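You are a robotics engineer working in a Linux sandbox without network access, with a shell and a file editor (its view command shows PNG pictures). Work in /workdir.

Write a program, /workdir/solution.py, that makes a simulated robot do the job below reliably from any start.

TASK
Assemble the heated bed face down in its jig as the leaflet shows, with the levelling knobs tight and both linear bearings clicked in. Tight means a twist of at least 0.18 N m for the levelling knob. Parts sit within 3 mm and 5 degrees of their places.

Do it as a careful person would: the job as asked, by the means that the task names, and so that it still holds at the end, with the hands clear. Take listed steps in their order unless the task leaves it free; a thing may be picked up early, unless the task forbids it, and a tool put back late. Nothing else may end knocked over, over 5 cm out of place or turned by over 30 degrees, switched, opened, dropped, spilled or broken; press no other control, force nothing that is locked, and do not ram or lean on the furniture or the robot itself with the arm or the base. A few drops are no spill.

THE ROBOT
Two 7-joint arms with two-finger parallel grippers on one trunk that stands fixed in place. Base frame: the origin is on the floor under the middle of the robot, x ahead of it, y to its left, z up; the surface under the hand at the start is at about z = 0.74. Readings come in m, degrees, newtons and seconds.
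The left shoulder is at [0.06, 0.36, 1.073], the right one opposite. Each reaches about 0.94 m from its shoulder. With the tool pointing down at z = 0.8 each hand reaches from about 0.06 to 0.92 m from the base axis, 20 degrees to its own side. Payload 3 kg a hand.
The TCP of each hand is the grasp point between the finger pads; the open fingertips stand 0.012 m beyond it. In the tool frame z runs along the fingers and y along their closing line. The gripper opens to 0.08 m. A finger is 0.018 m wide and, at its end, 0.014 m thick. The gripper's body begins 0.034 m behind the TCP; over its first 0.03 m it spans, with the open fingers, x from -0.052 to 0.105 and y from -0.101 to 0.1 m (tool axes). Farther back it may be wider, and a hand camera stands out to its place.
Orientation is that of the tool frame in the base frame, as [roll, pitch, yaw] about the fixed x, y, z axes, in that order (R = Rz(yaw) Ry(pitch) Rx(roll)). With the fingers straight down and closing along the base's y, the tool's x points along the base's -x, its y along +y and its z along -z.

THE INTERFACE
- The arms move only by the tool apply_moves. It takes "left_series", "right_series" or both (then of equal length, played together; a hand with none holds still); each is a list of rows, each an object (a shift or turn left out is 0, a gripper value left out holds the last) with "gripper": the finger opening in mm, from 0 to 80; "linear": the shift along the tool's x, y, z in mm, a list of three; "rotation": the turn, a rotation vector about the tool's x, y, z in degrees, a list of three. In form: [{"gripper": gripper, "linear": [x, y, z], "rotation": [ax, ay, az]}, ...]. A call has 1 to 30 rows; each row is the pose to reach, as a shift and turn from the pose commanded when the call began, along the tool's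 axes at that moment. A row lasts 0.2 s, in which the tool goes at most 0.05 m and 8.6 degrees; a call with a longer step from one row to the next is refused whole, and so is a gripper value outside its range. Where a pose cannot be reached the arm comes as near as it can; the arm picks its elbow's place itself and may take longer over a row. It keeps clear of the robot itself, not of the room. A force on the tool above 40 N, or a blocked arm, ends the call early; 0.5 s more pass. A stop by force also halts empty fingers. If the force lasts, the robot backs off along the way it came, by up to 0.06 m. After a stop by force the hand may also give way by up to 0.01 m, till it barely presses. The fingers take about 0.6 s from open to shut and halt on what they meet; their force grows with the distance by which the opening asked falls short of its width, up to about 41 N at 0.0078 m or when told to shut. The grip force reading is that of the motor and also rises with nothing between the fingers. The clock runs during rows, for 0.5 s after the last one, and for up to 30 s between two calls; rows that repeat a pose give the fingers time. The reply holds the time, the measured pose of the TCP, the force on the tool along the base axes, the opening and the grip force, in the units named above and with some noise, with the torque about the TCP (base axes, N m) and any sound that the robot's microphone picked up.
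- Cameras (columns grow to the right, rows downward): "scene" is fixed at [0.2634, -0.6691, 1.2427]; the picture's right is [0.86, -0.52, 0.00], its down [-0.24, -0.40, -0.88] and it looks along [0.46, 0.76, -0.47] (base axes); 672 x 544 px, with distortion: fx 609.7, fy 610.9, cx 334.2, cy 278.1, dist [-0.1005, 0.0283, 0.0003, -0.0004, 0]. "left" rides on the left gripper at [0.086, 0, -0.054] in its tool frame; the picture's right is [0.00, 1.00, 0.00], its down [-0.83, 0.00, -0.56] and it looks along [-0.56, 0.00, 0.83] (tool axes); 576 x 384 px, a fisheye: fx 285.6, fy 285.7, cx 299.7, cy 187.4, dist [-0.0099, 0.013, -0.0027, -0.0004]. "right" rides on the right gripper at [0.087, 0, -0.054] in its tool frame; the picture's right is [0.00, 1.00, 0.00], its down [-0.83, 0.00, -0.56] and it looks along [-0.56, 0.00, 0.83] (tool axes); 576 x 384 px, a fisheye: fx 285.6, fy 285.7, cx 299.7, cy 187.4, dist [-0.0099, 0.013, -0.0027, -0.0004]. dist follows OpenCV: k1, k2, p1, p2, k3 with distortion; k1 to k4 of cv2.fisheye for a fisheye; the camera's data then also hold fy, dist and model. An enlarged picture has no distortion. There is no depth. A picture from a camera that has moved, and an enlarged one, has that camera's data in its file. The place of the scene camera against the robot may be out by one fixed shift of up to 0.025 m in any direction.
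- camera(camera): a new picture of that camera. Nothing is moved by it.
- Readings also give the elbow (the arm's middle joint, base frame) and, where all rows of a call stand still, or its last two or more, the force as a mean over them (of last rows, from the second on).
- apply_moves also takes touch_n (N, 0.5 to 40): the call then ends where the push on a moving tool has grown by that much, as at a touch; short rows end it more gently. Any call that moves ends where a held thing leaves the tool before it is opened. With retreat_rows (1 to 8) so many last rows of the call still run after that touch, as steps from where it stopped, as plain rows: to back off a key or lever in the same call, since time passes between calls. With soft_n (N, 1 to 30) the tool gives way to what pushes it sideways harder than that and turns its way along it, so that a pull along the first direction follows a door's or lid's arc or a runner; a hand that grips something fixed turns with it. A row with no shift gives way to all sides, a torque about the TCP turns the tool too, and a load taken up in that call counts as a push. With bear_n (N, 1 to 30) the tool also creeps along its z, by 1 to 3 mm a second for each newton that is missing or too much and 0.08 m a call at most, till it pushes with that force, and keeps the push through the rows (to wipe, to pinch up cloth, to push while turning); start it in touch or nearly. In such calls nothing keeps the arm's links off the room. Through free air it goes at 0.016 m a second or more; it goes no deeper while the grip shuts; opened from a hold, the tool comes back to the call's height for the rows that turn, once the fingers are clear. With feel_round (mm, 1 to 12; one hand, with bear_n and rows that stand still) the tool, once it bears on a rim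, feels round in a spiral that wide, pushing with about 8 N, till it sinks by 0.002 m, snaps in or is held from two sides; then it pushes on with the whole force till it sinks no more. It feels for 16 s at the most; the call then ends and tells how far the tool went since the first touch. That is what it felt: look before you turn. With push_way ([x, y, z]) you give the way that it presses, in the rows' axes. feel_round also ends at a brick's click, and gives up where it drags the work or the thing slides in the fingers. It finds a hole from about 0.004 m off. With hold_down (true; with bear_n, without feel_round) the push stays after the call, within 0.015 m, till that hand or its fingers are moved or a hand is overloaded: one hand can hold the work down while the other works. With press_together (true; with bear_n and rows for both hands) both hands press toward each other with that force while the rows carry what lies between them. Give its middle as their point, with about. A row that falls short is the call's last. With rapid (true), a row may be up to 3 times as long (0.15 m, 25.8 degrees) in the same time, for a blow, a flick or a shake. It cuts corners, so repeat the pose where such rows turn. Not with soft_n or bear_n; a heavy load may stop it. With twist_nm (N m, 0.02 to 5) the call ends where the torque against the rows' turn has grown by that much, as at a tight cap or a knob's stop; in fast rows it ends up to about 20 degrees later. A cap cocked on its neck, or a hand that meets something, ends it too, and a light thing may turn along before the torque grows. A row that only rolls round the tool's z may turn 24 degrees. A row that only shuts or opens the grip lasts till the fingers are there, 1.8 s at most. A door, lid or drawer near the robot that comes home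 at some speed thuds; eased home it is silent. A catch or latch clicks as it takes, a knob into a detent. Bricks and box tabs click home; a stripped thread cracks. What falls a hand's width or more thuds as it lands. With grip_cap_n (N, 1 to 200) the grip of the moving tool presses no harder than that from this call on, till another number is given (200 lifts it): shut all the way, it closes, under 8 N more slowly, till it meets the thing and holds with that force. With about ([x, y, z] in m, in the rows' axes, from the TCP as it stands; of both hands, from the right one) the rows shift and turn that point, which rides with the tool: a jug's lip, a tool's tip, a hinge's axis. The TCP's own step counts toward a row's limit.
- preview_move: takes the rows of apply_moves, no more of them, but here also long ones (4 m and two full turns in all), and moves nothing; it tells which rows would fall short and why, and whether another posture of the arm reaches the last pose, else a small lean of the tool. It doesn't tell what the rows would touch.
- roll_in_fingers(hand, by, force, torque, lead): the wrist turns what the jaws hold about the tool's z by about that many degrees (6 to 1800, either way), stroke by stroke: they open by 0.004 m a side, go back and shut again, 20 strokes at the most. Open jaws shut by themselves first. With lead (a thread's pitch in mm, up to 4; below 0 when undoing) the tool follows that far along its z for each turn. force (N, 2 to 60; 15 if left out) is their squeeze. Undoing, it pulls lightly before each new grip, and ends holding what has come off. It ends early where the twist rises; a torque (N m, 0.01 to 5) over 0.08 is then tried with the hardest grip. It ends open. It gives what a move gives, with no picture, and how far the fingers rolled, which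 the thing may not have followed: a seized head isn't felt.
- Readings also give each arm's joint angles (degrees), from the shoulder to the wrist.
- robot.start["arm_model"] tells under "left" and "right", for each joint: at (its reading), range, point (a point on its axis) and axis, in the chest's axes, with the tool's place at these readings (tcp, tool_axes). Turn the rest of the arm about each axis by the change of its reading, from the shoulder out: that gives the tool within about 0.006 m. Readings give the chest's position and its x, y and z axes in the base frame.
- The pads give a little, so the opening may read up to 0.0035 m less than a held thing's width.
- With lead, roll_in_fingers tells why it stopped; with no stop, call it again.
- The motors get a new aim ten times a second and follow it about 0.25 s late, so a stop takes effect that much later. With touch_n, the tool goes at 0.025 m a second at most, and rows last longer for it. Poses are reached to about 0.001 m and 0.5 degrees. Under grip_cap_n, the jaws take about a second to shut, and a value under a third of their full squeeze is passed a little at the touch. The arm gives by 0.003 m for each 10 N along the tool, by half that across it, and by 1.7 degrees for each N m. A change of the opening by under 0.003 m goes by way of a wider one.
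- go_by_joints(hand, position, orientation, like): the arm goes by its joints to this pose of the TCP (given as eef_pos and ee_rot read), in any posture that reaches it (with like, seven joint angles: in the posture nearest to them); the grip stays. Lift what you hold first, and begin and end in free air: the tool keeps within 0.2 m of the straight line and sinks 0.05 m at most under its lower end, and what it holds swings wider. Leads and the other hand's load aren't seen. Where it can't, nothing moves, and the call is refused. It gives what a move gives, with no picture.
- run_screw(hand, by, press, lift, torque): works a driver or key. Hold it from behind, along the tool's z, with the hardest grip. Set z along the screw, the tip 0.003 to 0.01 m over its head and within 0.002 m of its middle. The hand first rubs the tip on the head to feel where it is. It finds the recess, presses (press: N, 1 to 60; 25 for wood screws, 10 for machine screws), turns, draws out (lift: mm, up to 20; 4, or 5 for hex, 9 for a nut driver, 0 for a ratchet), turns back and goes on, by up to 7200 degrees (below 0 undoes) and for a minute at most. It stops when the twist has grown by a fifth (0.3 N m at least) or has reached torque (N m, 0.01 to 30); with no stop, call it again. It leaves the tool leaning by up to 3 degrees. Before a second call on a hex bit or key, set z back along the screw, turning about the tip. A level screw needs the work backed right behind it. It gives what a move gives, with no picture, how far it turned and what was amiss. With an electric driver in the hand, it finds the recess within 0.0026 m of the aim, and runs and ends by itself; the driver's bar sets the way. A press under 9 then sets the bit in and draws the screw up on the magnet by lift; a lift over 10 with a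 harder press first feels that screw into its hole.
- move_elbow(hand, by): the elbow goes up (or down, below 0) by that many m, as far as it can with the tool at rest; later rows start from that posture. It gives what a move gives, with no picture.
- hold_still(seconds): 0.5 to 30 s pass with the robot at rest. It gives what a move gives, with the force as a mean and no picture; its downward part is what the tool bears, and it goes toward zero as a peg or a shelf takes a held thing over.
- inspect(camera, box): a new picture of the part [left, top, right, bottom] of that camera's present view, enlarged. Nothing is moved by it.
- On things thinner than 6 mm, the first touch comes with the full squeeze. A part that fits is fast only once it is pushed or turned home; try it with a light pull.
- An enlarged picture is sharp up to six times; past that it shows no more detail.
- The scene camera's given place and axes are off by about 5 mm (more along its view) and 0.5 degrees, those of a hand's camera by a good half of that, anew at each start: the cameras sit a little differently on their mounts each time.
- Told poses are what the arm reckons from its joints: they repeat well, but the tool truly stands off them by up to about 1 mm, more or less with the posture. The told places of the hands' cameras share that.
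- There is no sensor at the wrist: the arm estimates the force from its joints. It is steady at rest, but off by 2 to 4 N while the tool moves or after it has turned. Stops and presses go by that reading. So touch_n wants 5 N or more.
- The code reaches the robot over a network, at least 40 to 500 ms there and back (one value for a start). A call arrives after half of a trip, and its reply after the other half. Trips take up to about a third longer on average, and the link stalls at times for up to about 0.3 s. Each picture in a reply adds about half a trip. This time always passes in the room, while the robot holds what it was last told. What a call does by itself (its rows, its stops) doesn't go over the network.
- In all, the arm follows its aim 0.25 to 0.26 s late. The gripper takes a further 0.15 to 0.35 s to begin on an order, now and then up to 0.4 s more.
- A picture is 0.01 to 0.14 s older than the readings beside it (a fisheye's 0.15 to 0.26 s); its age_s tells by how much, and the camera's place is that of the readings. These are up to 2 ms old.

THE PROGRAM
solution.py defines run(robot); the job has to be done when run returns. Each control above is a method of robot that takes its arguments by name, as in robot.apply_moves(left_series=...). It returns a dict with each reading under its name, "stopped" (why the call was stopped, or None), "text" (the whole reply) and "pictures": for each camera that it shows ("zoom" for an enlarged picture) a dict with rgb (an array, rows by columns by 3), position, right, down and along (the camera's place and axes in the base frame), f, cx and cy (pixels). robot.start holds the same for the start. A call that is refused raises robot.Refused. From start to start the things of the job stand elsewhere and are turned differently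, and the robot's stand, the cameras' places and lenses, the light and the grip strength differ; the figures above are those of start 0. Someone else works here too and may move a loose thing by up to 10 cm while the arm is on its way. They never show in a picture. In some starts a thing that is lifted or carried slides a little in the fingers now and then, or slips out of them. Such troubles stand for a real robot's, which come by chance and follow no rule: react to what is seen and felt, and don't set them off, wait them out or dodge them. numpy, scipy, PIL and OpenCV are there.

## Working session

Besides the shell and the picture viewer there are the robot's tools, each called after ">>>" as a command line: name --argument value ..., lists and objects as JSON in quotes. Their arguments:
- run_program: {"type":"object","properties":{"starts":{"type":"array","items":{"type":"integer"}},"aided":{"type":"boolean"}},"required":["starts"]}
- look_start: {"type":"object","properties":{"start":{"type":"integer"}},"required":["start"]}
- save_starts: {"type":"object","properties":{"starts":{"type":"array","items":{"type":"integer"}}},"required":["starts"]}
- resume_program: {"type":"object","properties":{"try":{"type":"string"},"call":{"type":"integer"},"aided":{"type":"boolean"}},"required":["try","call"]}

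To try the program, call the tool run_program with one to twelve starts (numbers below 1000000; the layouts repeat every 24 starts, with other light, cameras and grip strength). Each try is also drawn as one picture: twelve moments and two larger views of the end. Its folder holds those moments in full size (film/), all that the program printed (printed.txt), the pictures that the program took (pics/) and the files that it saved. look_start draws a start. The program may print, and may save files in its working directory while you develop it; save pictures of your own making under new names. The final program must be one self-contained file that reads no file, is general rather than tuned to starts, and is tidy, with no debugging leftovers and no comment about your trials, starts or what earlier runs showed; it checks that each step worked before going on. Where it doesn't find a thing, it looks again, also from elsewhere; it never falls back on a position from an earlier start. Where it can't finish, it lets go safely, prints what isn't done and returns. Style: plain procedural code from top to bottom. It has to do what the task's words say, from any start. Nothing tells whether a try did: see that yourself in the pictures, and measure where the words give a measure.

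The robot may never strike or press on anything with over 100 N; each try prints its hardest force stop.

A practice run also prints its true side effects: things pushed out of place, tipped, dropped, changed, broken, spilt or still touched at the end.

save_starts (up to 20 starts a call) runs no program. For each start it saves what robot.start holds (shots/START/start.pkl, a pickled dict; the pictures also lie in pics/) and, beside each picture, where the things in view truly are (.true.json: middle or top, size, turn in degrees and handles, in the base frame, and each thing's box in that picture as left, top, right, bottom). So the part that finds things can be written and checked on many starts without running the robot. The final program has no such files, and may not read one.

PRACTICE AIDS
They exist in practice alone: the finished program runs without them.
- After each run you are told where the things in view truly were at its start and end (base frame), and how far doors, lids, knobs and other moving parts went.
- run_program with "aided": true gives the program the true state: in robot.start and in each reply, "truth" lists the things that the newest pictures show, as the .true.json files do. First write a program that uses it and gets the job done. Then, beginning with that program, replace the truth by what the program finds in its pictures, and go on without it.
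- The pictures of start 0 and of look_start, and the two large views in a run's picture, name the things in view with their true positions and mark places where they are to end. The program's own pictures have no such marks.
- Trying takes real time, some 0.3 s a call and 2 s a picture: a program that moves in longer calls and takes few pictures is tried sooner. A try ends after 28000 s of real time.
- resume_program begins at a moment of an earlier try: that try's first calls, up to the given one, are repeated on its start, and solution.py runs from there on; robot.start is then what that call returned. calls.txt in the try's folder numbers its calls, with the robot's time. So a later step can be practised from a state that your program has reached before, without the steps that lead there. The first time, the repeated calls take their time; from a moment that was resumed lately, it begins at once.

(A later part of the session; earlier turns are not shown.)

```bash
cd /workdir && cat src/a_*.py src/b_*.py
```

```text
"""Assemble the heated bed in its jig, in the leaflet's order.

The hand cameras first chart the table from above. Each part is then picked out in that chart, located by fitting
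the outline of a simple solid to a close picture, taken, measured again in the fingers, lowered into its place and
checked. A part that the fitting hand cannot take as it lies is first set down upright on a free spot.

Lengths are in mm and angles in degrees. A pose is a 4 x 4 matrix, in the base frame unless said otherwise.
"""
from itertools import product, takewhile
from operator import itemgetter
from types import SimpleNamespace

import cv2
import numpy as np
from numpy.linalg import inv, norm
from scipy.ndimage import gaussian_filter1d, maximum_filter, median_filter, minimum_filter1d
from scipy.spatial.transform import Rotation


# ---------------------------------------------------------------- poses and solids

def frame(at=(0, 0, 0), yaw=0.0, turn=(0, 0, 0)):
    """The pose at a point, turned by yaw about z and then by a rotation vector."""
    pose = np.eye(4)
    pose[:3, :3] = cv2.Rodrigues(np.radians(np.array(turn, float)))[0] @ cv2.Rodrigues(np.radians([0.0, 0.0, yaw]))[0]
    pose[:3, 3] = at
    return pose


def apply(pose, points):
    return np.asarray(points, float) @ pose[:3, :3].T + pose[:3, 3]


def raised(pose, height):
    return frame((0, 0, height)) @ pose


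def turn_of(pose):
    return Rotation.from_matrix(pose[:3, :3]).as_rotvec(degrees=True)


def heading(vector):
    return np.degrees(np.arctan2(vector[1], vector[0]))


def swing(start, end):
    """The shortest rotation vector that takes one unit vector to another."""
    axis = np.cross(start, end)
    return axis / (norm(axis) + 1e-12) * np.degrees(np.arctan2(norm(axis), np.dot(start, end)))


def tilt(pose):
    return np.degrees(np.arccos(np.clip(pose[2, 2], -1, 1)))


def gripping(point, yaw, lean=0.0, roll=0.0):
    """The tool pose with the pads' ends at a point. A lean above 0 lowers the camera; a roll lowers one finger."""
    return frame(point, yaw) @ frame(turn=(roll, 0, 0)) @ frame(turn=(0, 180 - lean, 0)) @ frame((0, 0, -7))


def lattice(xs, ys, zs):
    return np.stack(np.meshgrid(xs, ys, zs, indexing='ij'), -1).reshape(-1, 3).astype(float)


def circle(radius, x=0.0, y=0.0, count=48):
    angle = np.arange(count) * 2 * np.pi / count
    return np.c_[x + radius * np.cos(angle), y + radius * np.sin(angle)]


def rectangle(x0, x1, y0, y1, radius=0.0):
    """An anticlockwise loop from the corner (x1, y1) on; a rounded corner has seven points."""
    x0, x1, y0, y1 = x0 + radius, x1 - radius, y0 + radius, y1 - radius
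    arc = np.linspace(0, np.pi / 2, 7 if radius else 1)
    return np.array([(x + radius * np.cos(angle), y + radius * np.sin(angle))
                     for k, (x, y) in enumerate([(x1, y1), (x0, y1), (x0, y0), (x1, y0)])
                     for angle in arc + k * np.pi / 2])


def prism(outer, z0, z1, holes=(), turn=(0, 0, 0), spacing=1.0):
    """A solid: its faces, and samples of its edges (point, direction, normals of the two faces that meet there)."""
    loops = [outer] + [hole[::-1] for hole in holes]
    ends = [[np.c_[loop, np.full(len(loop), z)] for loop in loops] for z in (z0, z1)]
    up = np.array([0.0, 0.0, 1.0])
    faces, edges = list(ends), []
    for low, high in zip(*ends):
        out = np.cross(low - np.roll(low, 1, 0), up)
        out /= norm(out, axis=1, keepdims=True)
        for i in range(len(low)):
            faces.append([[low[i - 1], low[i], high[i], high[i - 1]]])
            for a, b, other in ((low[i - 1], low[i], -up), (high[i - 1], high[i], up),
                                (low[i - 1], high[i - 1], out[i - 1])):
                count = max(1, round(norm(b - a) / spacing))
                edges += [(a + (b - a) * (k + 0.5) / count, (b - a) / norm(b - a), out[i], other)
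                          for k in range(count)]
    pose = frame(turn=turn)
    return SimpleNamespace(faces=[[apply(pose, loop) for loop in face] for face in faces], edges=apply(pose, edges))


def union(*solids):
    return SimpleNamespace(faces=[face for solid in solids for face in solid.faces],
                           edges=np.concatenate([solid.edges for solid in solids]))


def lowest(solid, pose):
    return apply(pose, solid.edges[:, 0])[:, 2].min()


def guide_solid():
    """Origin under the screw hole; the pin hole and the cable channel lie toward -x."""
    plate = rectangle(-36.8, 9.1, -8, 8, 3.2)
    return union(prism(plate, 0, 2.5, [circle(4.5, x, 0, 24) for x in (0, -18)]),
                 prism(plate, 2.5, 3, [circle(2.9, x, 0, 24) for x in (0, -18)]),
                 prism(rectangle(-36.8, -23.2, -7.9, 18.7), 3, 7.8),
                 prism(rectangle(-36.8, -33.6, -7.9, 18.7), 7.8, 13.9),
                 prism(rectangle(-26.4, -23.2, -7.9, 18.7), 7.8, 13.9))


def carriage_solid():
    """The plate alone. Origin under its middle, x along the bearings."""
    bar = rectangle(60, 80, -80, 80, 9)
    half = np.r_[[[60, -50]], bar[14:], bar[:14], [[60, 50]]]
    plate = np.r_[half, -half]
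    return union(prism(plate, 0, 2.5, [circle(4.5, x, y, 16) for x, y in SCREWS], spacing=2),
                 prism(plate, 2.5, 3, [circle(3, x, y, 16) for x, y in SCREWS], spacing=2))


def clips_solid():
    """The black bearing clips and the black block on the carriage."""
    boxes = [(13, 23, 26.2, 28.6, 14.5), (13, 23, 45.4, 47.8, 14.5), (13, 23, 28.6, 45.4, 5.6), (23, 26, 26.2, 47.8, 9)]
    return union(prism(rectangle(-14.8, 14.8, -6.9, 6.9), 3, 18.6),
                 *[prism(rectangle(*sorted((u * x0, u * x1)), *sorted((v * y0, v * y1))), 3, top)
                   for (x0, x1, y0, y1, top), u, v in product(boxes, (-1, 1), (-1, 1))])


def knob_solid():
    lobed = circle(19.25 + 0.77 * np.cos(np.arange(96) * np.pi / 4), count=96)
    return union(prism(circle(7, count=24), 0, 3.4), prism(lobed, 3.4, 13))


def pads_solid(gap):
    """What a hand's camera sees of the two black finger pads, in the tool frame."""
    side = np.r_[rectangle(-8.7, 8.7, -9, 12, 5)[:14], [[-8.7, -5.4], [8.7, -5.4]]]
    front = np.r_[side[:7], [[8.6, -5.4], [8.7, -5.4]]]
    return union(*[prism(loop, start, start + thick, turn=(90, 0, 0))
                   for loop, thick in ((side, 7.5), (front, 9.5)) for start in (gap / 2, -gap / 2 - thick)])


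def hand_solid(gap):
    """The fingers and the lower edge of the gripper's body, slightly oversize, in the tool frame."""
    finger = np.array([(-12.5, 0), (6, 0), (6, 6), (26, 14), (26, 9), (36, 9), (36, 30), (26, 28), (-12.5, 15)])
    finger = finger + (0, gap / 2 - 0.4)
    return union(prism(finger, -9.5, 9.5, turn=(0, 90, 0), spacing=99),
                 prism(finger[::-1] * (1, -1), -9.5, 9.5, turn=(0, 90, 0), spacing=99),
                 *[prism(rectangle(-20, 0, y, y + 40), -45, -32, spacing=99) for y in range(-100, 100, 40)])


def hand_points(gap):
    """The points of the fingertips, the gripper's body and the camera that would touch something first."""
    across = np.linspace(-101, 101, 21)
    return np.r_[lattice([-9, -3, 3, 9], np.outer((-1, 1), gap / 2 + np.array([-2, 2, 6, 10, 14])).ravel(), [12]),
                 lattice([-25, 25], across, [-34]), lattice([-53, 35], across, [-46]),
                 lattice([70, 87, 103], range(-20, 21, 10), [-52])]


# ---------------------------------------------------------------- the robot, the bed and the parts

TABLE = 740.0
CRUISE = TABLE + 72                             # a height of the TCP at which a held part clears the assembly
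SIDE = {'left': 1, 'right': -1}
OTHER = {'left': 'right', 'right': 'left'}
SHOULDER = {'left': np.array([60.0, 360.0, 1073.0]), 'right': np.array([60.0, -360.0, 1073.0])}
DOWN = frame(turn=(0, 180, 0))                  # fingers down, camera toward the robot
MOUNT = frame((86, 0, -54), 90, (0, -34.2, 0))  # a hand's camera in its tool frame, before calibration
UP = np.array([0.0, 0.0, 1.0])

# The bed's frame lies on the table under its middle, with x toward the leaflet. The first screw has the pin beside it.
SCREWS = [(70, -70), (70, 70), (-70, 70), (-70, -70)]
SCREW_TOP = 37.0
PITCH, THREAD = 0.8, 4.9    # the screws' pitch, and the height over its seat at which a knob meets the thread
TIGHT = 0.18                # N m
BED = prism(rectangle(-90, 90, -90, 90), 2.9, 3, spacing=2)
BED.edges = BED.edges[abs(BED.edges[:, 0, :2]).min(1) < 54]     # the jig hides the corners

# A colour is (red - green, blue - green) over the brightness, in a picture balanced so that the table is neutral.
GREY, TEAL = (-0.1, 0.29), (-0.55, 0.35)


def kind(name, solid, colour, middle, radius, grips, spins, rests, lean=0.0, tube=False):
    """A kind of part.

    grips lists (point, yaw, width) in the part's frame; it is fitted with the first one, at the given lean.
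    spins tells how often it repeats in a turn about z, rests lists the turns in which it can lie besides upright.
    A tube is the same either way up, and the pads' grooves centre it.
    """
    twins = [frame(middle, 360 * k / spins, (flip, 0, 0)) @ frame(-np.array(middle))
             for flip in ((0, 180) if tube else (0,)) for k in range(spins)]
    return SimpleNamespace(name=name, solid=solid, colour=colour, middle=np.array(middle, float), radius=radius,
                           grips=grips, hold=gripping(*grips[0][:2], lean), twins=twins, rests=[(0, 0, 0)] + rests,
                           tube=tube)


GUIDE = kind('cable guide', guide_solid(), (1.1, 0.05), (-17, 3, 6), 28,
             [((-30, 14.2, 9.8), 90, 13.5), ((-30, 14.2, 9.8), -90, 13.5), ((-30, 5.4, 8), 0, 27),
              ((-30, 5.4, 8), 180, 27)], 1, [(90, 0, 0), (-90, 0, 0), (180, 0, 0), (0, -90, 0)], lean=6)
SHORT_SPACER = kind('short spacer', prism(circle(8), 0.3, 14.7), (-0.33, 1.0), (0, 0, 7.5), 11,
                    [((0, 0, 8), 0, 16)], 24, [(90, 0, 0)], tube=True)
SPACER = kind('spacer', prism(circle(8), 0.3, 17.7), (0.7, -0.52), (0, 0, 9), 12,
              [((0, 0, 11), 0, 16)], 24, [(90, 0, 0)], tube=True)
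CARRIAGE = kind('carriage', carriage_solid(), GREY, (0, 0, 3), 110, [((0, 0, 10), 0, 14)], 2, [])
KNOB = kind('knob', knob_solid(), (0.07, -0.72), (0, 0, 8), 21, [((0, 0, 7), 0, 39.5)], 12, [(180, 0, 0), (90, 0, 0)])
BEARING = kind('bearing', prism(circle(7.5), -22.3, 22.3, turn=(0, 90, 0)), (-0.08, 0.22), (0, 0, 0), 24,
               [((0, 0, -1.3), 0, 14.5), ((0, 0, 0), 90, 44.5)], 2, [])
CLIPS = clips_solid()
SEAL = prism(circle(6.3), -22.5, -22.4, turn=(0, 90, 0))    # the black end of a bearing that faces a gripping hand's camera

job = SimpleNamespace()     # the robot, its latest readings and what has been seen; filled by run()


class Unfinished(Exception):
    """The job cannot go on; the message tells why."""


# ---------------------------------------------------------------- moving

def send(control, **arguments):
    """Call one of the robot's controls and keep the readings and the sounds of its reply."""
    reply = getattr(job.robot, control)(**arguments)
    job.readings.update(reply)
    job.heard += str(reply.get('heard', ''))
    return reply


def tool(hand):
    pose = frame(np.array(job.readings[hand + '_eef_pos']) * 1000)
    pose[:3, :3] = Rotation.from_euler('xyz', job.readings[hand + '_ee_rot'], degrees=True).as_matrix()
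    return pose


def gap(hand):
    return job.readings[hand + '_finger_gap'] * 1000


def holding(hand):
    return gap(hand) > 2 and job.readings[hand + '_finger_force'] > 8


def lean_and_twist(hand, pose):
    """A tool pose's lean from the vertical (a rotation vector) and about the angle that it asks of the last joint."""
    lean = swing(-UP, pose[:3, 2])
    yaw = heading(-(frame(turn=-lean) @ pose)[:3, 0])
    return lean, (SIDE[hand] * (yaw - heading(pose[:3, 3] - SHOULDER[hand])) + 230) % 360 - 230


def strain(hand, pose):
    """How far the last joint is from the middle of its range, in right angles."""
    return abs(lean_and_twist(hand, pose)[1] + 50) / 90


def stretch(hand, pose):
    """The distance from the shoulder to the wrist's centre that a tool pose needs; 719 mm with a straight arm."""
    shoulder = apply(inv(pose), SHOULDER[hand])
    return np.hypot(norm(shoulder[:2]) - 88, shoulder[2] + 207)


def reachable(hand, pose):
    out = (pose[:3, 3] - SHOULDER[hand])[:2]
    pointing_out = np.degrees(np.arcsin(pose[:2, 2] @ out / norm(out)))     # the sixth joint limits this
    return (240 < stretch(hand, pose) < 717 and -190 < lean_and_twist(hand, pose)[1] < 80
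            and pointing_out < (norm(out) - 310) / 6)


def leeway(pose, points):
    """How far some points of the tool frame keep from the leaflets, which lean back from their feet."""
    x, y, z = apply(pose, points).T
    return (np.interp(y, GRID[0, :, 1], job.backdrop) + 0.55 * (z - TABLE) - x).min()


def path(hand, start, goal, step):
    """Tool poses along a straight line, gentle at both ends, turning the way that the last joint allows."""
    (lean0, twist0), (lean1, twist1) = lean_and_twist(hand, start), lean_and_twist(hand, goal)
    yaw0 = heading(start[:3, 3] - SHOULDER[hand]) + SIDE[hand] * twist0
    yaw1 = heading(goal[:3, 3] - SHOULDER[hand]) + SIDE[hand] * twist1
    shift = goal[:3, 3] - start[:3, 3]
    count = int(max(norm(shift) / step, np.hypot(yaw1 - yaw0, norm(lean1 - lean0)) / 7) + 0.9)
    shares = np.append(np.arange(0.5, count) / count, 1) if count else []
    return [frame(start[:3, 3] + s * shift, yaw0 + s * (yaw1 - yaw0), lean0 + s * (lean1 - lean0)) @ DOWN
            for s in shares]


def play(hand, steps, **options):
    """Go through tool poses and finger openings. Tells whether nothing stopped the hand.

    The rows of a call count from the pose that was last commanded, so that is kept as the hand's aim.
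    """
    for first in range(0, len(steps), 30):
        start, rows = job.aim[hand], []
        for step in steps[first:first + 30]:
            if np.ndim(step):
                job.aim[hand] = step
            local = inv(start) @ job.aim[hand]
            rows.append(dict(linear=local[:3, 3].round(4).tolist(), rotation=turn_of(local).round(4).tolist()))
            if not np.ndim(step):
                rows[-1]['gripper'] = float(np.clip(step, 0, 80))
        reply = send('apply_moves', **{hand + '_series': rows}, **options)
        astray = inv(job.aim[hand]) @ tool(hand)
        if reply['stopped'] or 'out of reach' in reply['text'] or norm(astray[:3, 3]) > 15 or norm(turn_of(astray)) > 4:
            job.aim[hand] = tool(hand)
            return False
    return True


def fly(hand, *goals, step=40.0):
    """Go through free air from pose to pose. There the tool follows its aim, so the reading corrects the aim."""
    poses = [pose for start, goal in zip((tool(hand),) + goals, goals) for pose in path(hand, start, goal, step)]
    poses.append(goals[-1])
    if not all(play(hand, poses[first:first + 24]) for first in range(0, len(poses), 24)):
        return False
    off = inv(goals[-1]) @ tool(hand)
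    share = 1.0 if norm(off[:3, 3]) > 1.5 or norm(turn_of(off)) > 1 else 0.35
    job.aim[hand] = goals[-1] @ frame(share * off[:3, 3], turn=share * turn_of(off))
    return True


def creep(hand, goal, touch=10, step=3.5):
    """Go slowly to a tool pose. Tells whether the hand got there without touching anything."""
    return play(hand, path(hand, tool(hand), goal, step) + [goal], touch_n=touch)


def cruising(pose):
    return raised(pose, max(0, CRUISE - pose[2, 3]))


def cross(hand, goal, load=None):
    """Go to a tool pose above all that lies on the table, drawing back from the leaflets where they are in the way."""
    points = hand_points(80) if load is None else np.r_[hand_points(80), load]
    start, end = cruising(tool(hand)), cruising(goal)
    for back in (0, 50, 100, 160):
        way = [start, frame((-back, 0, 0)) @ start, frame((-back, 0, 0)) @ end, end]
        poses = [pose for a, b in zip(way, way[1:]) for pose in path(hand, a, b, 20)]
        if all(leeway(pose, points) > 8 and stretch(hand, pose) < 718 for pose in poses):
            break
    return fly(hand, *way, goal)


def park(hand):
    place = frame((380, 520 * SIDE[hand], 1000)) @ DOWN
    if norm((tool(hand) - place)[:3, 3]) > 20:
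        cross(hand, place)


def travel(hand, goal, load=None):
    """Get the other hand out of the way and go to a tool pose, with a load given as points in the tool frame."""
    park(OTHER[hand])
    return cross(hand, goal, load)


def let_go(hand, height=55):
    """Take the push off, open a little, rise and open fully."""
    play(hand, [tool(hand), gap(hand) + 4.5])
    fly(hand, raised(job.aim[hand], height), step=14)
    play(hand, [80])
```

```bash
cd /workdir && cat src/c_*.py src/d_*.py
```

```text
# ---------------------------------------------------------------- pictures and outlines

def make_view(hand, picture):
    """A picture with its camera's pose and lens, its colours against the table's, and a mask of the hand in it."""
    balanced = cv2.GaussianBlur(np.float32(picture['rgb']), (0, 0), 0.7) / job.wood[hand]
    light = balanced.mean(2) + 0.05
    view = SimpleNamespace(eye=tool(hand) @ job.mount[hand], lens=picture, light=light,
                           colour=(balanced[..., ::2] - balanced[..., 1:2]) / light[..., None])
    view.hidden = cv2.dilate(silhouette(view, hand_solid(gap(hand)), tool(hand)), np.ones((7, 7), np.uint8))
    return view


def look(hand):
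    return make_view(hand, send('camera', camera=hand)['pictures'][hand])


def look_at(hand, point, radius):
    """An enlarged view of what lies within a radius of a point."""
    camera = SimpleNamespace(eye=tool(hand) @ job.mount[hand], lens=job.lens[hand])
    size = np.array(camera.lens['rgb'].shape[1::-1])
    centre = np.clip(project(camera, point), 10, size - 10)
    half = np.clip(camera.lens['f'] * radius / norm(point - camera.eye[:3, 3]), 45, 190)
    box = np.r_[np.maximum(centre - half, 0), np.minimum(centre + half, size)]
    return make_view(hand, send('inspect', camera=hand, box=[int(edge) for edge in box])['pictures']['zoom'])


def project(view, points):
    local, lens = apply(inv(view.eye), points), view.lens
    if lens.get('model') == 'fisheye':
        off = norm(local[..., :2], axis=-1, keepdims=True) + 1e-9
        angle = np.arctan2(off, local[..., 2:])
        flat = local[..., :2] / off * angle * np.polyval([*lens['dist'][::-1], 1], np.minimum(angle, 1.3) ** 2)
    else:
        flat = local[..., :2] / np.maximum(local[..., 2:], 1.0)
    return flat * lens['f'] + (lens['cx'], lens['cy'])


def sample(image, pixels, outside=None):
    """The image's values at an array of pixels; beyond its border the given value, or else the border's own."""
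    grid = np.float32(pixels).reshape(len(pixels), -1, 2)
    border = dict(borderMode=cv2.BORDER_REPLICATE) if outside is None else dict(borderValue=outside)
    return cv2.remap(image, grid, None, cv2.INTER_LINEAR, **border).reshape(pixels.shape[:-1] + image.shape[2:])


def likeness(view, colour):
    """About 1 where the view has that colour, 0 on the table and on other colours."""
    scaled = np.float32(colour) / np.dot(colour, colour)
    along, across = view.colour @ scaled, view.colour @ (scaled[::-1] * (1, -1))
    return np.float32(np.clip(np.minimum(along, 3 - along) - 2 * np.maximum(abs(across) - 0.2, 0), 0, 1))


def darkness(view):
    return np.float32(np.clip(-np.log(view.light + 0.1) / 1.5, 0, 1))


def silhouette(view, solid, pose):
    mask = np.zeros(view.light.shape, np.uint8)
    loops = [loop for face in solid.faces for loop in face]
    pixels = np.clip(project(view, apply(pose, np.concatenate(loops))), -1500, 2000)
    loops = iter(np.split(np.int32(np.round(pixels * 16)), np.cumsum([len(loop) for loop in loops])))
    for face in solid.faces:
        cv2.fillPoly(mask, [next(loops) for _ in face], 1, shift=4)
    return mask


def outline(view, solid, pose):
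    """The visible samples of a solid's outline: their points on the solid, their pixels and outward normals."""
    point, along, first, second = solid.edges.transpose(1, 0, 2)
    sight = point - apply(inv(pose), view.eye[:3, 3])
    rim = (sight * first).sum(1) * (sight * second).sum(1) < 0
    point, along, out = point[rim], along[rim], (first + second)[rim]
    pixel = project(view, apply(pose, point))
    normal = (project(view, apply(pose, point + 0.1 * along)) - pixel)[:, ::-1] * (1, -1)
    normal *= np.sign((normal * (project(view, apply(pose, point + 0.1 * out)) - pixel)).sum(1, keepdims=True))
    normal /= norm(normal, axis=1, keepdims=True) + 1e-12
    seen = (sample(silhouette(view, solid, pose), pixel + 2 * normal, 1) == 0) & (sample(view.hidden, pixel, 1) == 0)
    return point[seen], pixel[seen], normal[seen]


def find_steps(image, pixel, normal, span):
    """How far along each normal, within a span, the image drops most steeply, and by how much it drops."""
    stride = max(0.8, span / 6) / 3
    offset = np.arange(-span - 9 * stride, span + 9.1 * stride, stride)
    profile = sample(image, pixel[:, None] + offset[:, None] * normal[:, None])
    drop, offset = -7.5 * gaussian_filter1d(profile, 3, axis=1, order=1)[:, 9:-9], offset[9:-9]
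    peak = (drop[:, 1:-1] >= drop[:, :-2]) & (drop[:, 1:-1] > drop[:, 2:])
    rating = np.where(peak, drop[:, 1:-1], 0) * np.exp(-0.7 * (offset[1:-1] / span) ** 2)
    best = rating.argmax(1) + 1
    before, top, after = (drop[np.arange(len(pixel)), best + k] for k in (-1, 0, 1))
    fine = np.clip(0.5 * (before - after) / np.minimum(before - 2 * top + after, -1e-9), -0.5, 0.5)
    return offset[best] + fine * stride, np.where(rating.max(1) > 0, top, 0)


def fit(sights, solid, guess, axes, doubt, reach):
    """Shift and turn a solid till its outline lies on the edges of what is bright in some (view, image) pairs.

    doubt tells how far the guess may be off along and about the given axes, reach how far in pixels.
    Gives the pose and the share of the outline that found its edge.
    """
    change, doubt = np.zeros(6), np.array(doubt, float) + 1e-6

    def posed(by):
        return axes @ frame(by[:3], turn=by[3:]) @ inv(axes) @ guess

    for span in [s for s in (90, 60, 40, 24, 16, 10, 6, 4, 4) if s <= reach]:
        found = []
        for view, image in sights:
            point, pixel, normal = outline(view, solid, posed(change))
            if len(point):
                moved = np.array([project(view, apply(posed(change + 0.01 * unit), point)) for unit in np.eye(6)])
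                found.append((((moved - pixel) * normal).sum(2).T * 100, *find_steps(image, pixel, normal, span)))
        if not found:
            return guess, 0.0
        slope, miss, drop = (np.concatenate(column) for column in zip(*found))
        trust, step = np.clip((drop - 0.05) / 0.2, 0, 1), np.zeros(6)
        for scale in span * np.array([1, 0.6, 0.4, 0.3, 0.25, 0.25]):
            weighted = slope.T * trust / (1 + ((miss - slope @ step) / scale) ** 2) ** 2 * 400 / len(miss) / span ** 2
            step = np.linalg.solve(weighted @ slope + np.diag(doubt ** -2), weighted @ miss - change / doubt ** 2)
        change += step
    return posed(change), np.mean((abs(miss - slope @ step) < 2.5) & (trust > 0.1))


def calibrate(hand):
    """Correct the place of a hand's camera by where it sees the open finger pads."""
    pose = tool(hand)
    views = [look_at(hand, apply(pose, (0, side * (gap(hand) / 2 + 4), 3)), 22) for side in (-1, 1)]
    for view in views:
        view.hidden[:] = 0
    sights = [(view, -np.log(np.maximum(view.light, 0.3))) for view in views]
    seen, share = fit(sights, pads_solid(gap(hand)), pose, pose, (4, 4, 4, 0, 0, 0), 90)
    if share > 0.45:
        job.mount[hand] = inv(seen) @ pose @ job.mount[hand]


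# ---------------------------------------------------------------- the chart of the table

CELL = 2.0
GRID = lattice(np.arange(260, 1060, CELL), np.arange(-660, 760, CELL), [TABLE + 5]).reshape(400, -1, 3)
LOOKOUTS = [(400, 150), (690, 150), (690, 430), (400, 450)]     # for the left hand; mirrored for the right


def cells(points):
    """Where points lie in the chart, as pixels."""
    return (np.asarray(points)[..., 1::-1] - GRID[0, 0, 1::-1]) / CELL


def clutter(view):
    """0 on the bare table, 1 on anything else."""
    return np.float32(np.clip(np.maximum(norm(view.colour, axis=-1) / 0.08 - 1.2, 3.5 - 10 * view.light), 0, 1))


def blank_chart():
    """The table from above: its colours, how aslant each spot was seen, and votes on whether it is bare."""
    shape = GRID.shape[:2]
    return SimpleNamespace(colour=np.zeros(shape + (2,), np.float32), light=np.zeros(shape, np.float32),
                           slant=np.full(shape, 2.0), bare=np.zeros(shape))


def paint_chart(view, *held):
    """Enter a view in the chart, leaving out the small fitted parts and a held (part, pose)."""
    for part, pose in job.fitted + list(held):
        if part is not CARRIAGE or held:
            view.hidden |= cv2.dilate(silhouette(view, part.solid, pose), np.ones((11, 11), np.uint8))
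    pixels, sight, chart = project(view, GRID), GRID - view.eye[:3, 3], job.chart
    seen = (sample(view.hidden, pixels, 1) == 0) & (sight @ view.eye[:3, 2] > 0.55 * norm(sight, axis=2))
    slant = norm(sight[..., :2], axis=2) / -sight[..., 2]
    fresh = seen & (slant < np.maximum(chart.slant, 0.9))
    chart.colour[fresh] = sample(view.colour, pixels)[fresh]
    chart.light[fresh] = sample(view.light, pixels)[fresh]
    chart.slant[fresh] = slant[fresh]
    chart.bare += (seen & (slant < 2)) * (0.6 - cv2.medianBlur(sample(clutter(view), pixels), 5))


def wipe_chart(view, part, pose):
    """Take a part off the chart, as a view has entered it."""
    mask = sample(silhouette(view, part.solid, pose), project(view, GRID), 0)
    mask = cv2.dilate(mask, cv2.getStructuringElement(cv2.MORPH_ELLIPSE, (5, 5))) > 0
    job.chart.colour[mask], job.chart.light[mask] = 0, 1


def survey():
    """Chart the whole table, each time from other places, and calibrate a camera that still needs it."""
    job.chart, job.surveys = blank_chart(), job.surveys + 1
    shift = frame([(-30, -40, -40), (0, 0, 0), (30, 50, -20)][job.surveys % 3])
    for hand in ('right', 'left'):
        for x, y in LOOKOUTS[::-SIDE[hand]]:
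            travel(hand, shift @ frame((x, y * SIDE[hand], 1000)) @ DOWN)
            if job.mount[hand] is MOUNT:
                calibrate(hand)
            paint_chart(look(hand))


def glance(hand, spot, height):
    """Look at a spot from as nearly above as the hand gets, and enter that view in the chart."""
    out = (spot - SHOULDER[hand]) * (1, 1, 0)
    for back in range(0, 400, 15):
        pose = frame((*(spot - back * out / norm(out))[:2], TABLE + height), heading(out)) @ DOWN
        if stretch(hand, pose) < 700 and leeway(pose, hand_points(80)) > 15:
            break
    travel(hand, pose)
    view = look(hand)
    paint_chart(view)
    return view


def stand_out(image, mask, margin, weight=2):
    """For each place of a mask's centre, by how much the image is brighter under the mask than in a margin round it."""
    ring = cv2.dilate(mask, cv2.getStructuringElement(cv2.MORPH_ELLIPSE, (2 * margin + 1,) * 2)) - mask
    kernel = mask / max(mask.sum(), 1) - weight * ring / max(ring.sum(), 1)
    return cv2.filter2D(image, -1, np.float32(kernel), borderType=cv2.BORDER_REPLICATE)


def footprint(solid, pose, radius):
    """A solid that lies round the origin, as the chart would show it."""
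    half = int(radius / CELL) + 8
    above = SimpleNamespace(eye=frame((0, 0, 1e4), 90, (0, 180, 0)), light=np.zeros((2 * half + 1,) * 2),
                            lens=dict(f=1e4 / CELL, cx=half, cy=half))
    return silhouette(above, solid, pose)


def spot_bed():
    """The bed's rough pose, by the four corners of its jig, or None."""
    corner = np.array([(106, 106), (62, 106), (62, 91), (91, 91), (91, 62), (106, 62)])
    jig = union(*[prism(corner, 0, 6, turn=(0, 0, yaw), spacing=99) for yaw in (0, 90, 180, 270)])
    yaws, teal = range(-12, 13, 2), likeness(job.chart, TEAL)
    scores = np.array([stand_out(teal, footprint(jig, frame(yaw=yaw), 130), 3) for yaw in yaws])
    k, row, column = np.unravel_index(scores.argmax(), scores.shape)
    return frame((*GRID[row, column, :2], TABLE), yaws[k]) if scores.max() > 0.15 else None


def spot_backdrop():
    """For each column of the chart, the x beyond the bed where the bare table ends for good: the foot of a leaflet."""
    patches = cv2.connectedComponents(np.uint8((job.chart.bare > 0) | (GRID[..., 0] < job.bed[0, 3] + 110)))[1]
    bare = np.uint8(patches == patches[0, 0])
    bare[-1] = 0
    ahead = cv2.dilate(bare, np.ones((65, 1), np.uint8), anchor=(0, 0))
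    return minimum_filter1d(median_filter(GRID[ahead.argmin(0), 0, 0], 61), 7)


def spot_parts(part):
    """The likely places of loose parts of a kind, as (score, point)."""
    image = likeness(job.chart, part.colour)
    off_bed = abs(apply(inv(job.bed), GRID))
    image *= off_bed[..., :2].max(2) > (93 if part in (CARRIAGE, BEARING) else 13 if part is SPACER else 0)
    if part is BEARING:     # its sides mirror the table, which leaves a narrow grey streak
        image = np.sqrt(cv2.morphologyEx(image, cv2.MORPH_TOPHAT, np.ones((11, 11), np.uint8)))
    turns = [frame(yaw=yaw) @ frame(-part.middle) for yaw in range(0, 360 // len(part.twins), 10)]
    score = np.max([stand_out(image, footprint(part.solid, turn, part.radius), 6) for turn in turns], axis=0)
    score *= (GRID[..., 0] > 325) & (GRID[..., 0] < np.minimum(job.backdrop, 1020) - 4) & (off_bed[..., 1] < 510)
    peaks = np.argwhere((score == maximum_filter(score, part.radius)) & (score > 0.12))
    return [(score[row, column], GRID[row, column]) for row, column in peaks]
```

```bash
cd /workdir && cat src/e_*.py src/f_*.py
```

```text
# ---------------------------------------------------------------- locating things closely

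def slide(view, image, solid, pose, limit):
    """Slide a solid on its level, within a limit, to where it best covers what is bright in an enlarged view.

    Gives a score and the pose.
    """
    image = cv2.resize(image, None, fx=0.25, fy=0.25, interpolation=cv2.INTER_AREA)
    lens = dict(f=view.lens['f'] / 4, cx=(view.lens['cx'] - 1.5) / 4, cy=(view.lens['cy'] - 1.5) / 4)
    small = SimpleNamespace(eye=view.eye, lens=lens, light=image)
    scores = stand_out(image, silhouette(small, solid, pose), 6)
    middle = apply(pose, solid.edges[:, 0].mean(0))
    shifts = lattice(*[np.linspace(-limit, limit, 61)] * 2, [0])
    scores = sample(scores, project(small, middle + shifts) - project(small, middle) + np.array(image.shape[::-1]) // 2)
    return scores.max(), frame(shifts[scores.argmax()]) @ pose


def floor_at(spots):
    """The height of the table, the bed or the fitted carriage, whichever is on top at one or more spots."""
    x, y, _ = np.moveaxis(abs(apply(inv(job.bed), spots)), -1, 0)
    carriage = any(part is CARRIAGE for part, _ in job.fitted) & (np.maximum(x, y) < 80) & ((x < 50) | (y > 60))
    return TABLE + 3 * (np.maximum(x, y) < 90) + 21 * carriage


def match(view, part, spot):
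    """The best of the ways in which a part may lie near a spot: its score and rough pose."""
    image, rated = likeness(view, part.colour), []
    for rest, yaw in product(part.rests, range(0, 360, 10)):
        pose = frame(spot, yaw) @ frame(turn=rest) @ frame(-part.middle)
        rated.append(slide(view, image, part.solid, raised(pose, floor_at(spot) - lowest(part.solid, pose)), 24))
    return max(rated, key=itemgetter(0))


def refine(views, part, guess, axes, doubt, reach):
    """Fit a part to some views; a bearing, whose sides mirror what is round it, by its black end."""
    if part is BEARING:
        return fit([(view, darkness(view)) for view in views], SEAL, guess, axes, doubt, reach)
    sights = [(view, likeness(view, part.colour)) for view in views]
    guesses = [guess @ frame(yaw=yaw) for yaw in ((0, -10, 10) if part is KNOB else (0,))]
    return max((fit(sights, part.solid, guess, axes, doubt, reach) for guess in guesses), key=itemgetter(1))


def measure_loose(view, part, guess):
    """The pose of a loose part near a guess, or None. It lies flat, unless its outline shows otherwise."""
    if part is BEARING:
        if floor_at(guess[:3, 3]) > TABLE:      # neither its grey nor its black stands out there
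            return guess
        sight = apply(inv(guess), view.eye[:3, 3]) - SEAL.edges[:, 0].mean(0)
        if sight[0] > -0.25 * norm(sight):      # its end is not in view, so only a rough pose is to be had
            score, pose = slide(view, likeness(view, part.colour), part.solid, guess, 6)
            return pose if score > 0.15 else None
        guess = slide(view, darkness(view), SEAL, guess, 9)[1]
    axes = frame(apply(guess, SEAL.edges[:, 0].mean(0) if part is BEARING else part.middle))
    pose, share = refine([view], part, guess, axes, (3, 3, 0.4, 0, 0, 8 * (not part.tube or tilt(guess) > 45)), 40)
    if share < 0.85:
        askew, better = refine([view], part, pose, axes, (4, 4, 5, 12, 12, 8), 40)
        pose, share = (askew, better) if better > share + 0.12 else (pose, share)
    return pose if share > 0.6 else None


def locate(hand, part, spot):
    """The pose of a loose part near a spot that a hand's camera has in view, or None."""
    view = look_at(hand, spot, part.radius + 28)
    score, rough = match(view, part, spot)
    if score < 0.15:
        return None
    return rough if part is BEARING else measure_loose(view, part, rough)


def measure_held(hand, part, held):
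    """The pose of a held part in the tool frame, from a guess of it, or None."""
    pose = tool(hand) @ held
    spots = [((x, y, 3), 28) for x, y in SCREWS] if part is CARRIAGE else [(part.middle, part.radius + 12)]
    views = [look_at(hand, apply(pose, point), radius) for point, radius in spots]
    axes = tool(hand) @ frame((0, 0, 7))
    for doubt, reach in (((0.4 if part.tube else 2, 1, 2, 1, 3, 3 if part is KNOB else 1), 40), ((5, 1.5, 5, 3, 15, 3), 90)):
        seen, share = refine(views, part, pose, axes, doubt, reach)
        if share > 0.75:
            return inv(tool(hand)) @ seen
    return None


def measure_bed(hand):
    """Locate the bed anew by its four edges, since it has some play in its jig."""
    for yaw, height in ((-90, 150), (0, 170), (-45, 190)):
        travel(hand, job.bed @ frame((0, 0, height), yaw * SIDE[hand]) @ DOWN)
        views = [look_at(hand, apply(job.bed, (x, y, 3)), 45) for x, y in circle(88, count=4)]
        pose, share = fit([(view, -view.light) for view in views], BED, job.bed, job.bed, (5, 5, 2, 0, 0, 2), 40)
        if share > 0.5 and abs(pose[2, 3] - TABLE) < 2:
            job.bed = pose
            return
    raise Unfinished('the bed is not seen lying in its jig')


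def measure_fitted(hand, part, seat):
    """The pose of a part that lies in its seat or has caught above it, or None."""
    travel(hand, raised(seat @ part.hold, 55))
    view = look_at(hand, apply(seat, part.middle), min(part.radius + 20, 62))
    fits = []
    for height in np.arange(0, entry_height(part, seat) + 3, 5):
        guess = raised(seat, height)
        doubt = (2, 2, 4, 4, 4, 5) if height else (0.7, 0.7, 0.5, 1, 1, 4)
        if part is CARRIAGE:
            pose, share = fit([(view, darkness(view))], CLIPS, guess, guess, doubt, 16)
        else:
            pose, share = refine([view], part, guess, guess, doubt, 24)
        fits.append((share - 0.1 * (height > 0), pose))
    share, pose = max(fits, key=itemgetter(0))
    return pose if share > 0.5 else None


def within(part, off, shift, turn):
    """Whether a part's offset from a pose is small; a round part may be spun about its axis."""
    return norm(off[:3, 3]) < shift and (tilt(off) if len(part.twins) > 2 else norm(turn_of(off))) < turn


def overlook(hand):
    """Two views of the whole bed, from places that are the same each time."""
    views = []
    for yaw in (0, -90):
        travel(hand, job.bed @ frame((0, 0, 170), yaw * SIDE[hand]) @ DOWN)
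        views.append(look_at(hand, apply(job.bed, (0, 0, 24)), 125))
    return views


def spot_stray(before, after):
    """The pose of a bearing that has come to lie on the assembly between two sets of views, or None."""
    rated, floor = [], floor_at(GRID)
    for level in TABLE + np.array([10.5, 31.5, 36, 40, 44]):
        points, change = GRID * (1, 1, 0) + level * UP, 0
        for pair in zip(before, after):
            old, new = (sample(np.log(view.light), project(view, points)) for view in pair)
            change += np.clip(abs(new - old - np.median((new - old)[floor > TABLE])) / 0.25 - 0.2, 0, 1) / len(before)
        for yaw in range(0, 180, 10):
            score = stand_out(change, footprint(BEARING.solid, frame(yaw=yaw), 24), 4, 0.7)
            score *= (floor > TABLE) & (floor < level - 7)
            rated.append((score.max(), frame(points.reshape(-1, 3)[score.argmax()], yaw)))
    score, pose = max(rated, key=itemgetter(0))
    return pose if score > 0.25 else None


# ---------------------------------------------------------------- taking a part

LEANS = (0, 15, 32, -20, -35, -48)      # at the extremes the camera or the gripper's body is as low as the fingertips
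SIDESTEPS = ((0, 0), (-12, 0), (12, 0), (0, -14), (0, 14), (0, -27), (0, 27))   # (roll, shift along the closing line)


def relief():
    """A chart of how high things stand over the table, or may stand where they are not known."""
    image = clutter(job.chart) * np.where(abs(GRID[..., 1] - job.bed[1, 3]) < 520, 42, 75)
    image = np.where(floor_at(GRID) > TABLE, floor_at(GRID) - TABLE, image)
    known = [apply(job.bed, [(x, y, SCREW_TOP)]) for x, y in SCREWS]
    known += [apply(pose, (CLIPS if part is CARRIAGE else part.solid).edges[:, 0]) for part, pose in job.fitted]
    points, tops = np.concatenate(known), np.zeros_like(image)
    np.maximum.at(tops, tuple(np.int32(cells(points) + 0.5).T[::-1]), points[:, 2] - TABLE + 6)
    return cv2.GaussianBlur(np.float32(np.maximum(image, maximum_filter(tops, 5))), (0, 0), 1.0)


def crowding(heights, pose, opening):
    """About how many of the hand's lowest points would be inside something."""
    points = apply(pose, hand_points(opening))
    return np.clip((TABLE + sample(heights, cells(points), 75) - points[:, 2]) / 8, 0, 1).sum()


def righting(held):
    """The lean of the tool that brings a held part nearest to upright, and the tilt that is then left."""
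    lean = np.clip(heading((-held[2, 2], -held[0, 2])), min(LEANS), max(LEANS))
    return lean, tilt(gripping((0, 0, 0), 0, lean) @ held)


def plan_grip(hand, fitter, part, pose, failed):
    """The best grip of a hand on a part as it lies, given the tool poses that have failed, or None.

    It is ready if the part can be fitted with it; otherwise it serves to bring the part nearer or to right it.
    """
    heights, floor, options = relief(), lowest(part.solid, pose), []
    for twin, (point, yaw, width), lean, (roll, shift) in product(part.twins, part.grips, LEANS, SIDESTEPS):
        lying, opening = pose @ twin, width + 10 + 2 * abs(shift)
        across, contact = (lying @ gripping(point, yaw))[:3, 1], apply(lying, point)
        ready = (hand, (point, yaw, width), lean, roll, shift) == (fitter, part.grips[0], 0, 0, 0) and tilt(lying) < 8
        centred = lying @ part.hold if ready else gripping(contact, heading(across) - 90, lean, roll)
        points = hand_points(opening)
        lift = max(0, max(floor + 1, contact[2] - 6.5) - apply(centred, points)[:, 2].min())
        grip, held = raised(centred, lift) @ frame((0, shift, 0)), inv(raised(centred, lift)) @ lying
        if opening <= 80 and lift < 8.5 and abs(across[2]) < 0.5 and reachable(hand, grip) and leeway(grip, points) > 3:
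            x, y, z = apply(held, part.solid.edges[:, 0]).T
            under_fingers = np.any((abs(x) < 9) & (z < 11) & (abs(abs(y) - width / 2 - 11) < 7))
            cost = (crowding(heights, grip, opening) + 10 * under_fingers + 3 * (not ready) + 3 * abs(across[2])
                    + righting(held)[1] / 6 + abs(lean) / 25 + abs(roll) * width / 50 + 1.6 * abs(shift) ** 0.5
                    + strain(hand, grip) ** 2 / 2 + max(0, stretch(hand, grip) - 705) / 10
                    + max(0, 15 - leeway(grip, points)) / 8
                    + 4 * sum(norm((grip - other)[:3] * (20, 20, 20, 1)) < 10 for other in failed))
            options.append((cost, SimpleNamespace(hand=hand, pose=grip, lying=lying, held=held, width=width,
                                                  opening=opening, ready=ready)))
    return min(options, key=itemgetter(0))[1] if options else None


def pick(hand, part, grip):
    """Look at a part once more from above a planned grip, take it and lift it. Tells whether it is held."""
    if not travel(hand, raised(grip.pose, max(58, 1.35 * part.radius))):
        return False
    pose = measure_loose(look_at(hand, apply(grip.lying, part.middle), part.radius + 14), part, grip.lying)
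    if pose is None:
        return False
    goal = pose @ inv(grip.lying) @ grip.pose
    play(hand, [grip.opening])
    if fly(hand, raised(goal, 22)):
        creep(hand, goal)
    if norm((tool(hand) - goal)[:3, 3]) < 4.5:
        play(hand, [0], grip_cap_n=200)
        if abs(gap(hand) - grip.width) < 3.5 and fly(hand, cruising(raised(goal, 20)), step=20) and holding(hand):
            return True
    let_go(hand)
    return False


def plan_set_down(hand, fitter, part, held):
    """A tool pose that sets a held part down on a free spot, as upright as can be and handy for the fitter."""
    heights, lean, options = relief(), righting(held)[0], []
    room = cv2.distanceTransform(np.uint8((heights < 12) & (floor_at(GRID) == TABLE)), cv2.DIST_L2, 5) * CELL
    spots = lattice(range(400, 640, 20), range(-400, 401, 20), [TABLE + 10])
    spots = spots[[all(handy(h, spot, 700) for h in (hand, fitter)) for spot in spots]]
    cramp = np.maximum(0, part.radius + 60 - sample(room, cells(spots))) / 6
    cramp += norm(spots - tool(hand)[:3, 3], axis=1) / 300
    for k, yaw in product(np.argsort(cramp)[:15], range(0, 360, 15)):
        pose = gripping(spots[k], yaw, lean)
        pose = raised(pose, TABLE - min(lowest(part.solid, pose @ held), apply(pose, hand_points(0))[:, 2].min() - 1))
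        if reachable(hand, pose):
            awkward = min(strain(fitter, pose @ held @ twin @ part.hold) for twin in part.twins[:12])
            options.append((cramp[k] + crowding(heights, pose, gap(hand) + 10) + strain(hand, pose) / 2
                            + 2 * awkward ** 2, pose))
    if not options:
        raise Unfinished(f'there is no free spot for the {part.name}')
    return min(options, key=itemgetter(0))[1]


def set_down(hand, fitter, part, held):
    """Set a held part down on a free spot, which is looked at from above first."""
    seen = measure_held(hand, part, held)
    held = held if seen is None else seen
    load = apply(held, part.solid.edges[::20, 0])
    for _ in range(3):
        goal = plan_set_down(hand, fitter, part, held)
        if not travel(hand, cruising(goal), load):
            break
        paint_chart(look(hand), (part, tool(hand) @ held))
        if sample(relief(), cells(apply(goal, load)), 75).max() < 20:
            if fly(hand, raised(goal, 24), step=20):
                creep(hand, raised(goal, -1))
            let_go(hand)
            return
    put_down(hand)


def put_down(hand):
    """Lower what a hand may hold till it rests, and let go."""
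    if holding(hand):
        creep(hand, raised(job.aim[hand], TABLE - tool(hand)[2, 3]), 7, 2)
    let_go(hand)


def handy(hand, spot, distance):
    return norm((spot - SHOULDER[hand])[:2]) < distance and spot[1] * SIDE[hand] > -190


def best_spot(part, fitter, misses):
    """The chart's most promising place for a part, given the places where taking one has failed, or None."""
    rated = [(min(score, 0.4) - 0.18 * sum(norm(spot - miss) < 20 for miss in misses), spot)
             for score, spot in spot_parts(part)]
    rated = [(score + 0.15 * (floor_at(spot) > TABLE) - norm(spot - SHOULDER[fitter]) / 5000, spot)
             for score, spot in rated if score > 0.1]
    return max(rated, key=itemgetter(0))[1] if rated else None


def take(fitter, part):
    """Get a part of a kind into the fitter's hand, in the grip for fitting it. Gives its pose in the tool frame."""
    misses, failed, height = [], [], 85 + 0.9 * part.radius
    for _ in range(20):
        spot = best_spot(part, fitter, misses)
        if spot is None:
            survey()
            misses = []
            continue
        nearer = min(SIDE, key=lambda h: norm(spot - SHOULDER[h]))
        hand = fitter if handy(fitter, spot, 780) else nearer
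        view = glance(hand, spot, height)
        pose = locate(hand, part, spot)
        misses.append(spot)
        if pose is None:
            continue
        wipe_chart(view, part, pose)
        grip = plan_grip(hand, fitter, part, pose, failed) or plan_grip(OTHER[hand], fitter, part, pose, failed)
        hand = grip.hand if grip else hand
        if grip and pick(hand, part, grip):
            if grip.ready:
                return grip.held
            set_down(hand, fitter, part, grip.held)
            misses.pop()
        elif grip:
            failed.append(grip.pose)
        glance(hand, tool(hand)[:3, 3] if grip else spot, height)
    raise Unfinished(f'no {part.name} could be found and taken')


def retrieve_bearing(hand, before):
    """Put a bearing that has fallen on the assembly back on the table, given views from before its fall."""
    failed = []
    for _ in range(4):
        pose = spot_stray(before, overlook(hand))
        grip = None if pose is None else plan_grip(hand, None, BEARING, pose, failed)
        if grip is None:
            return
        if pick(hand, BEARING, grip):
            set_down(hand, hand, BEARING, grip.held)
        failed.append(grip.pose)
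```

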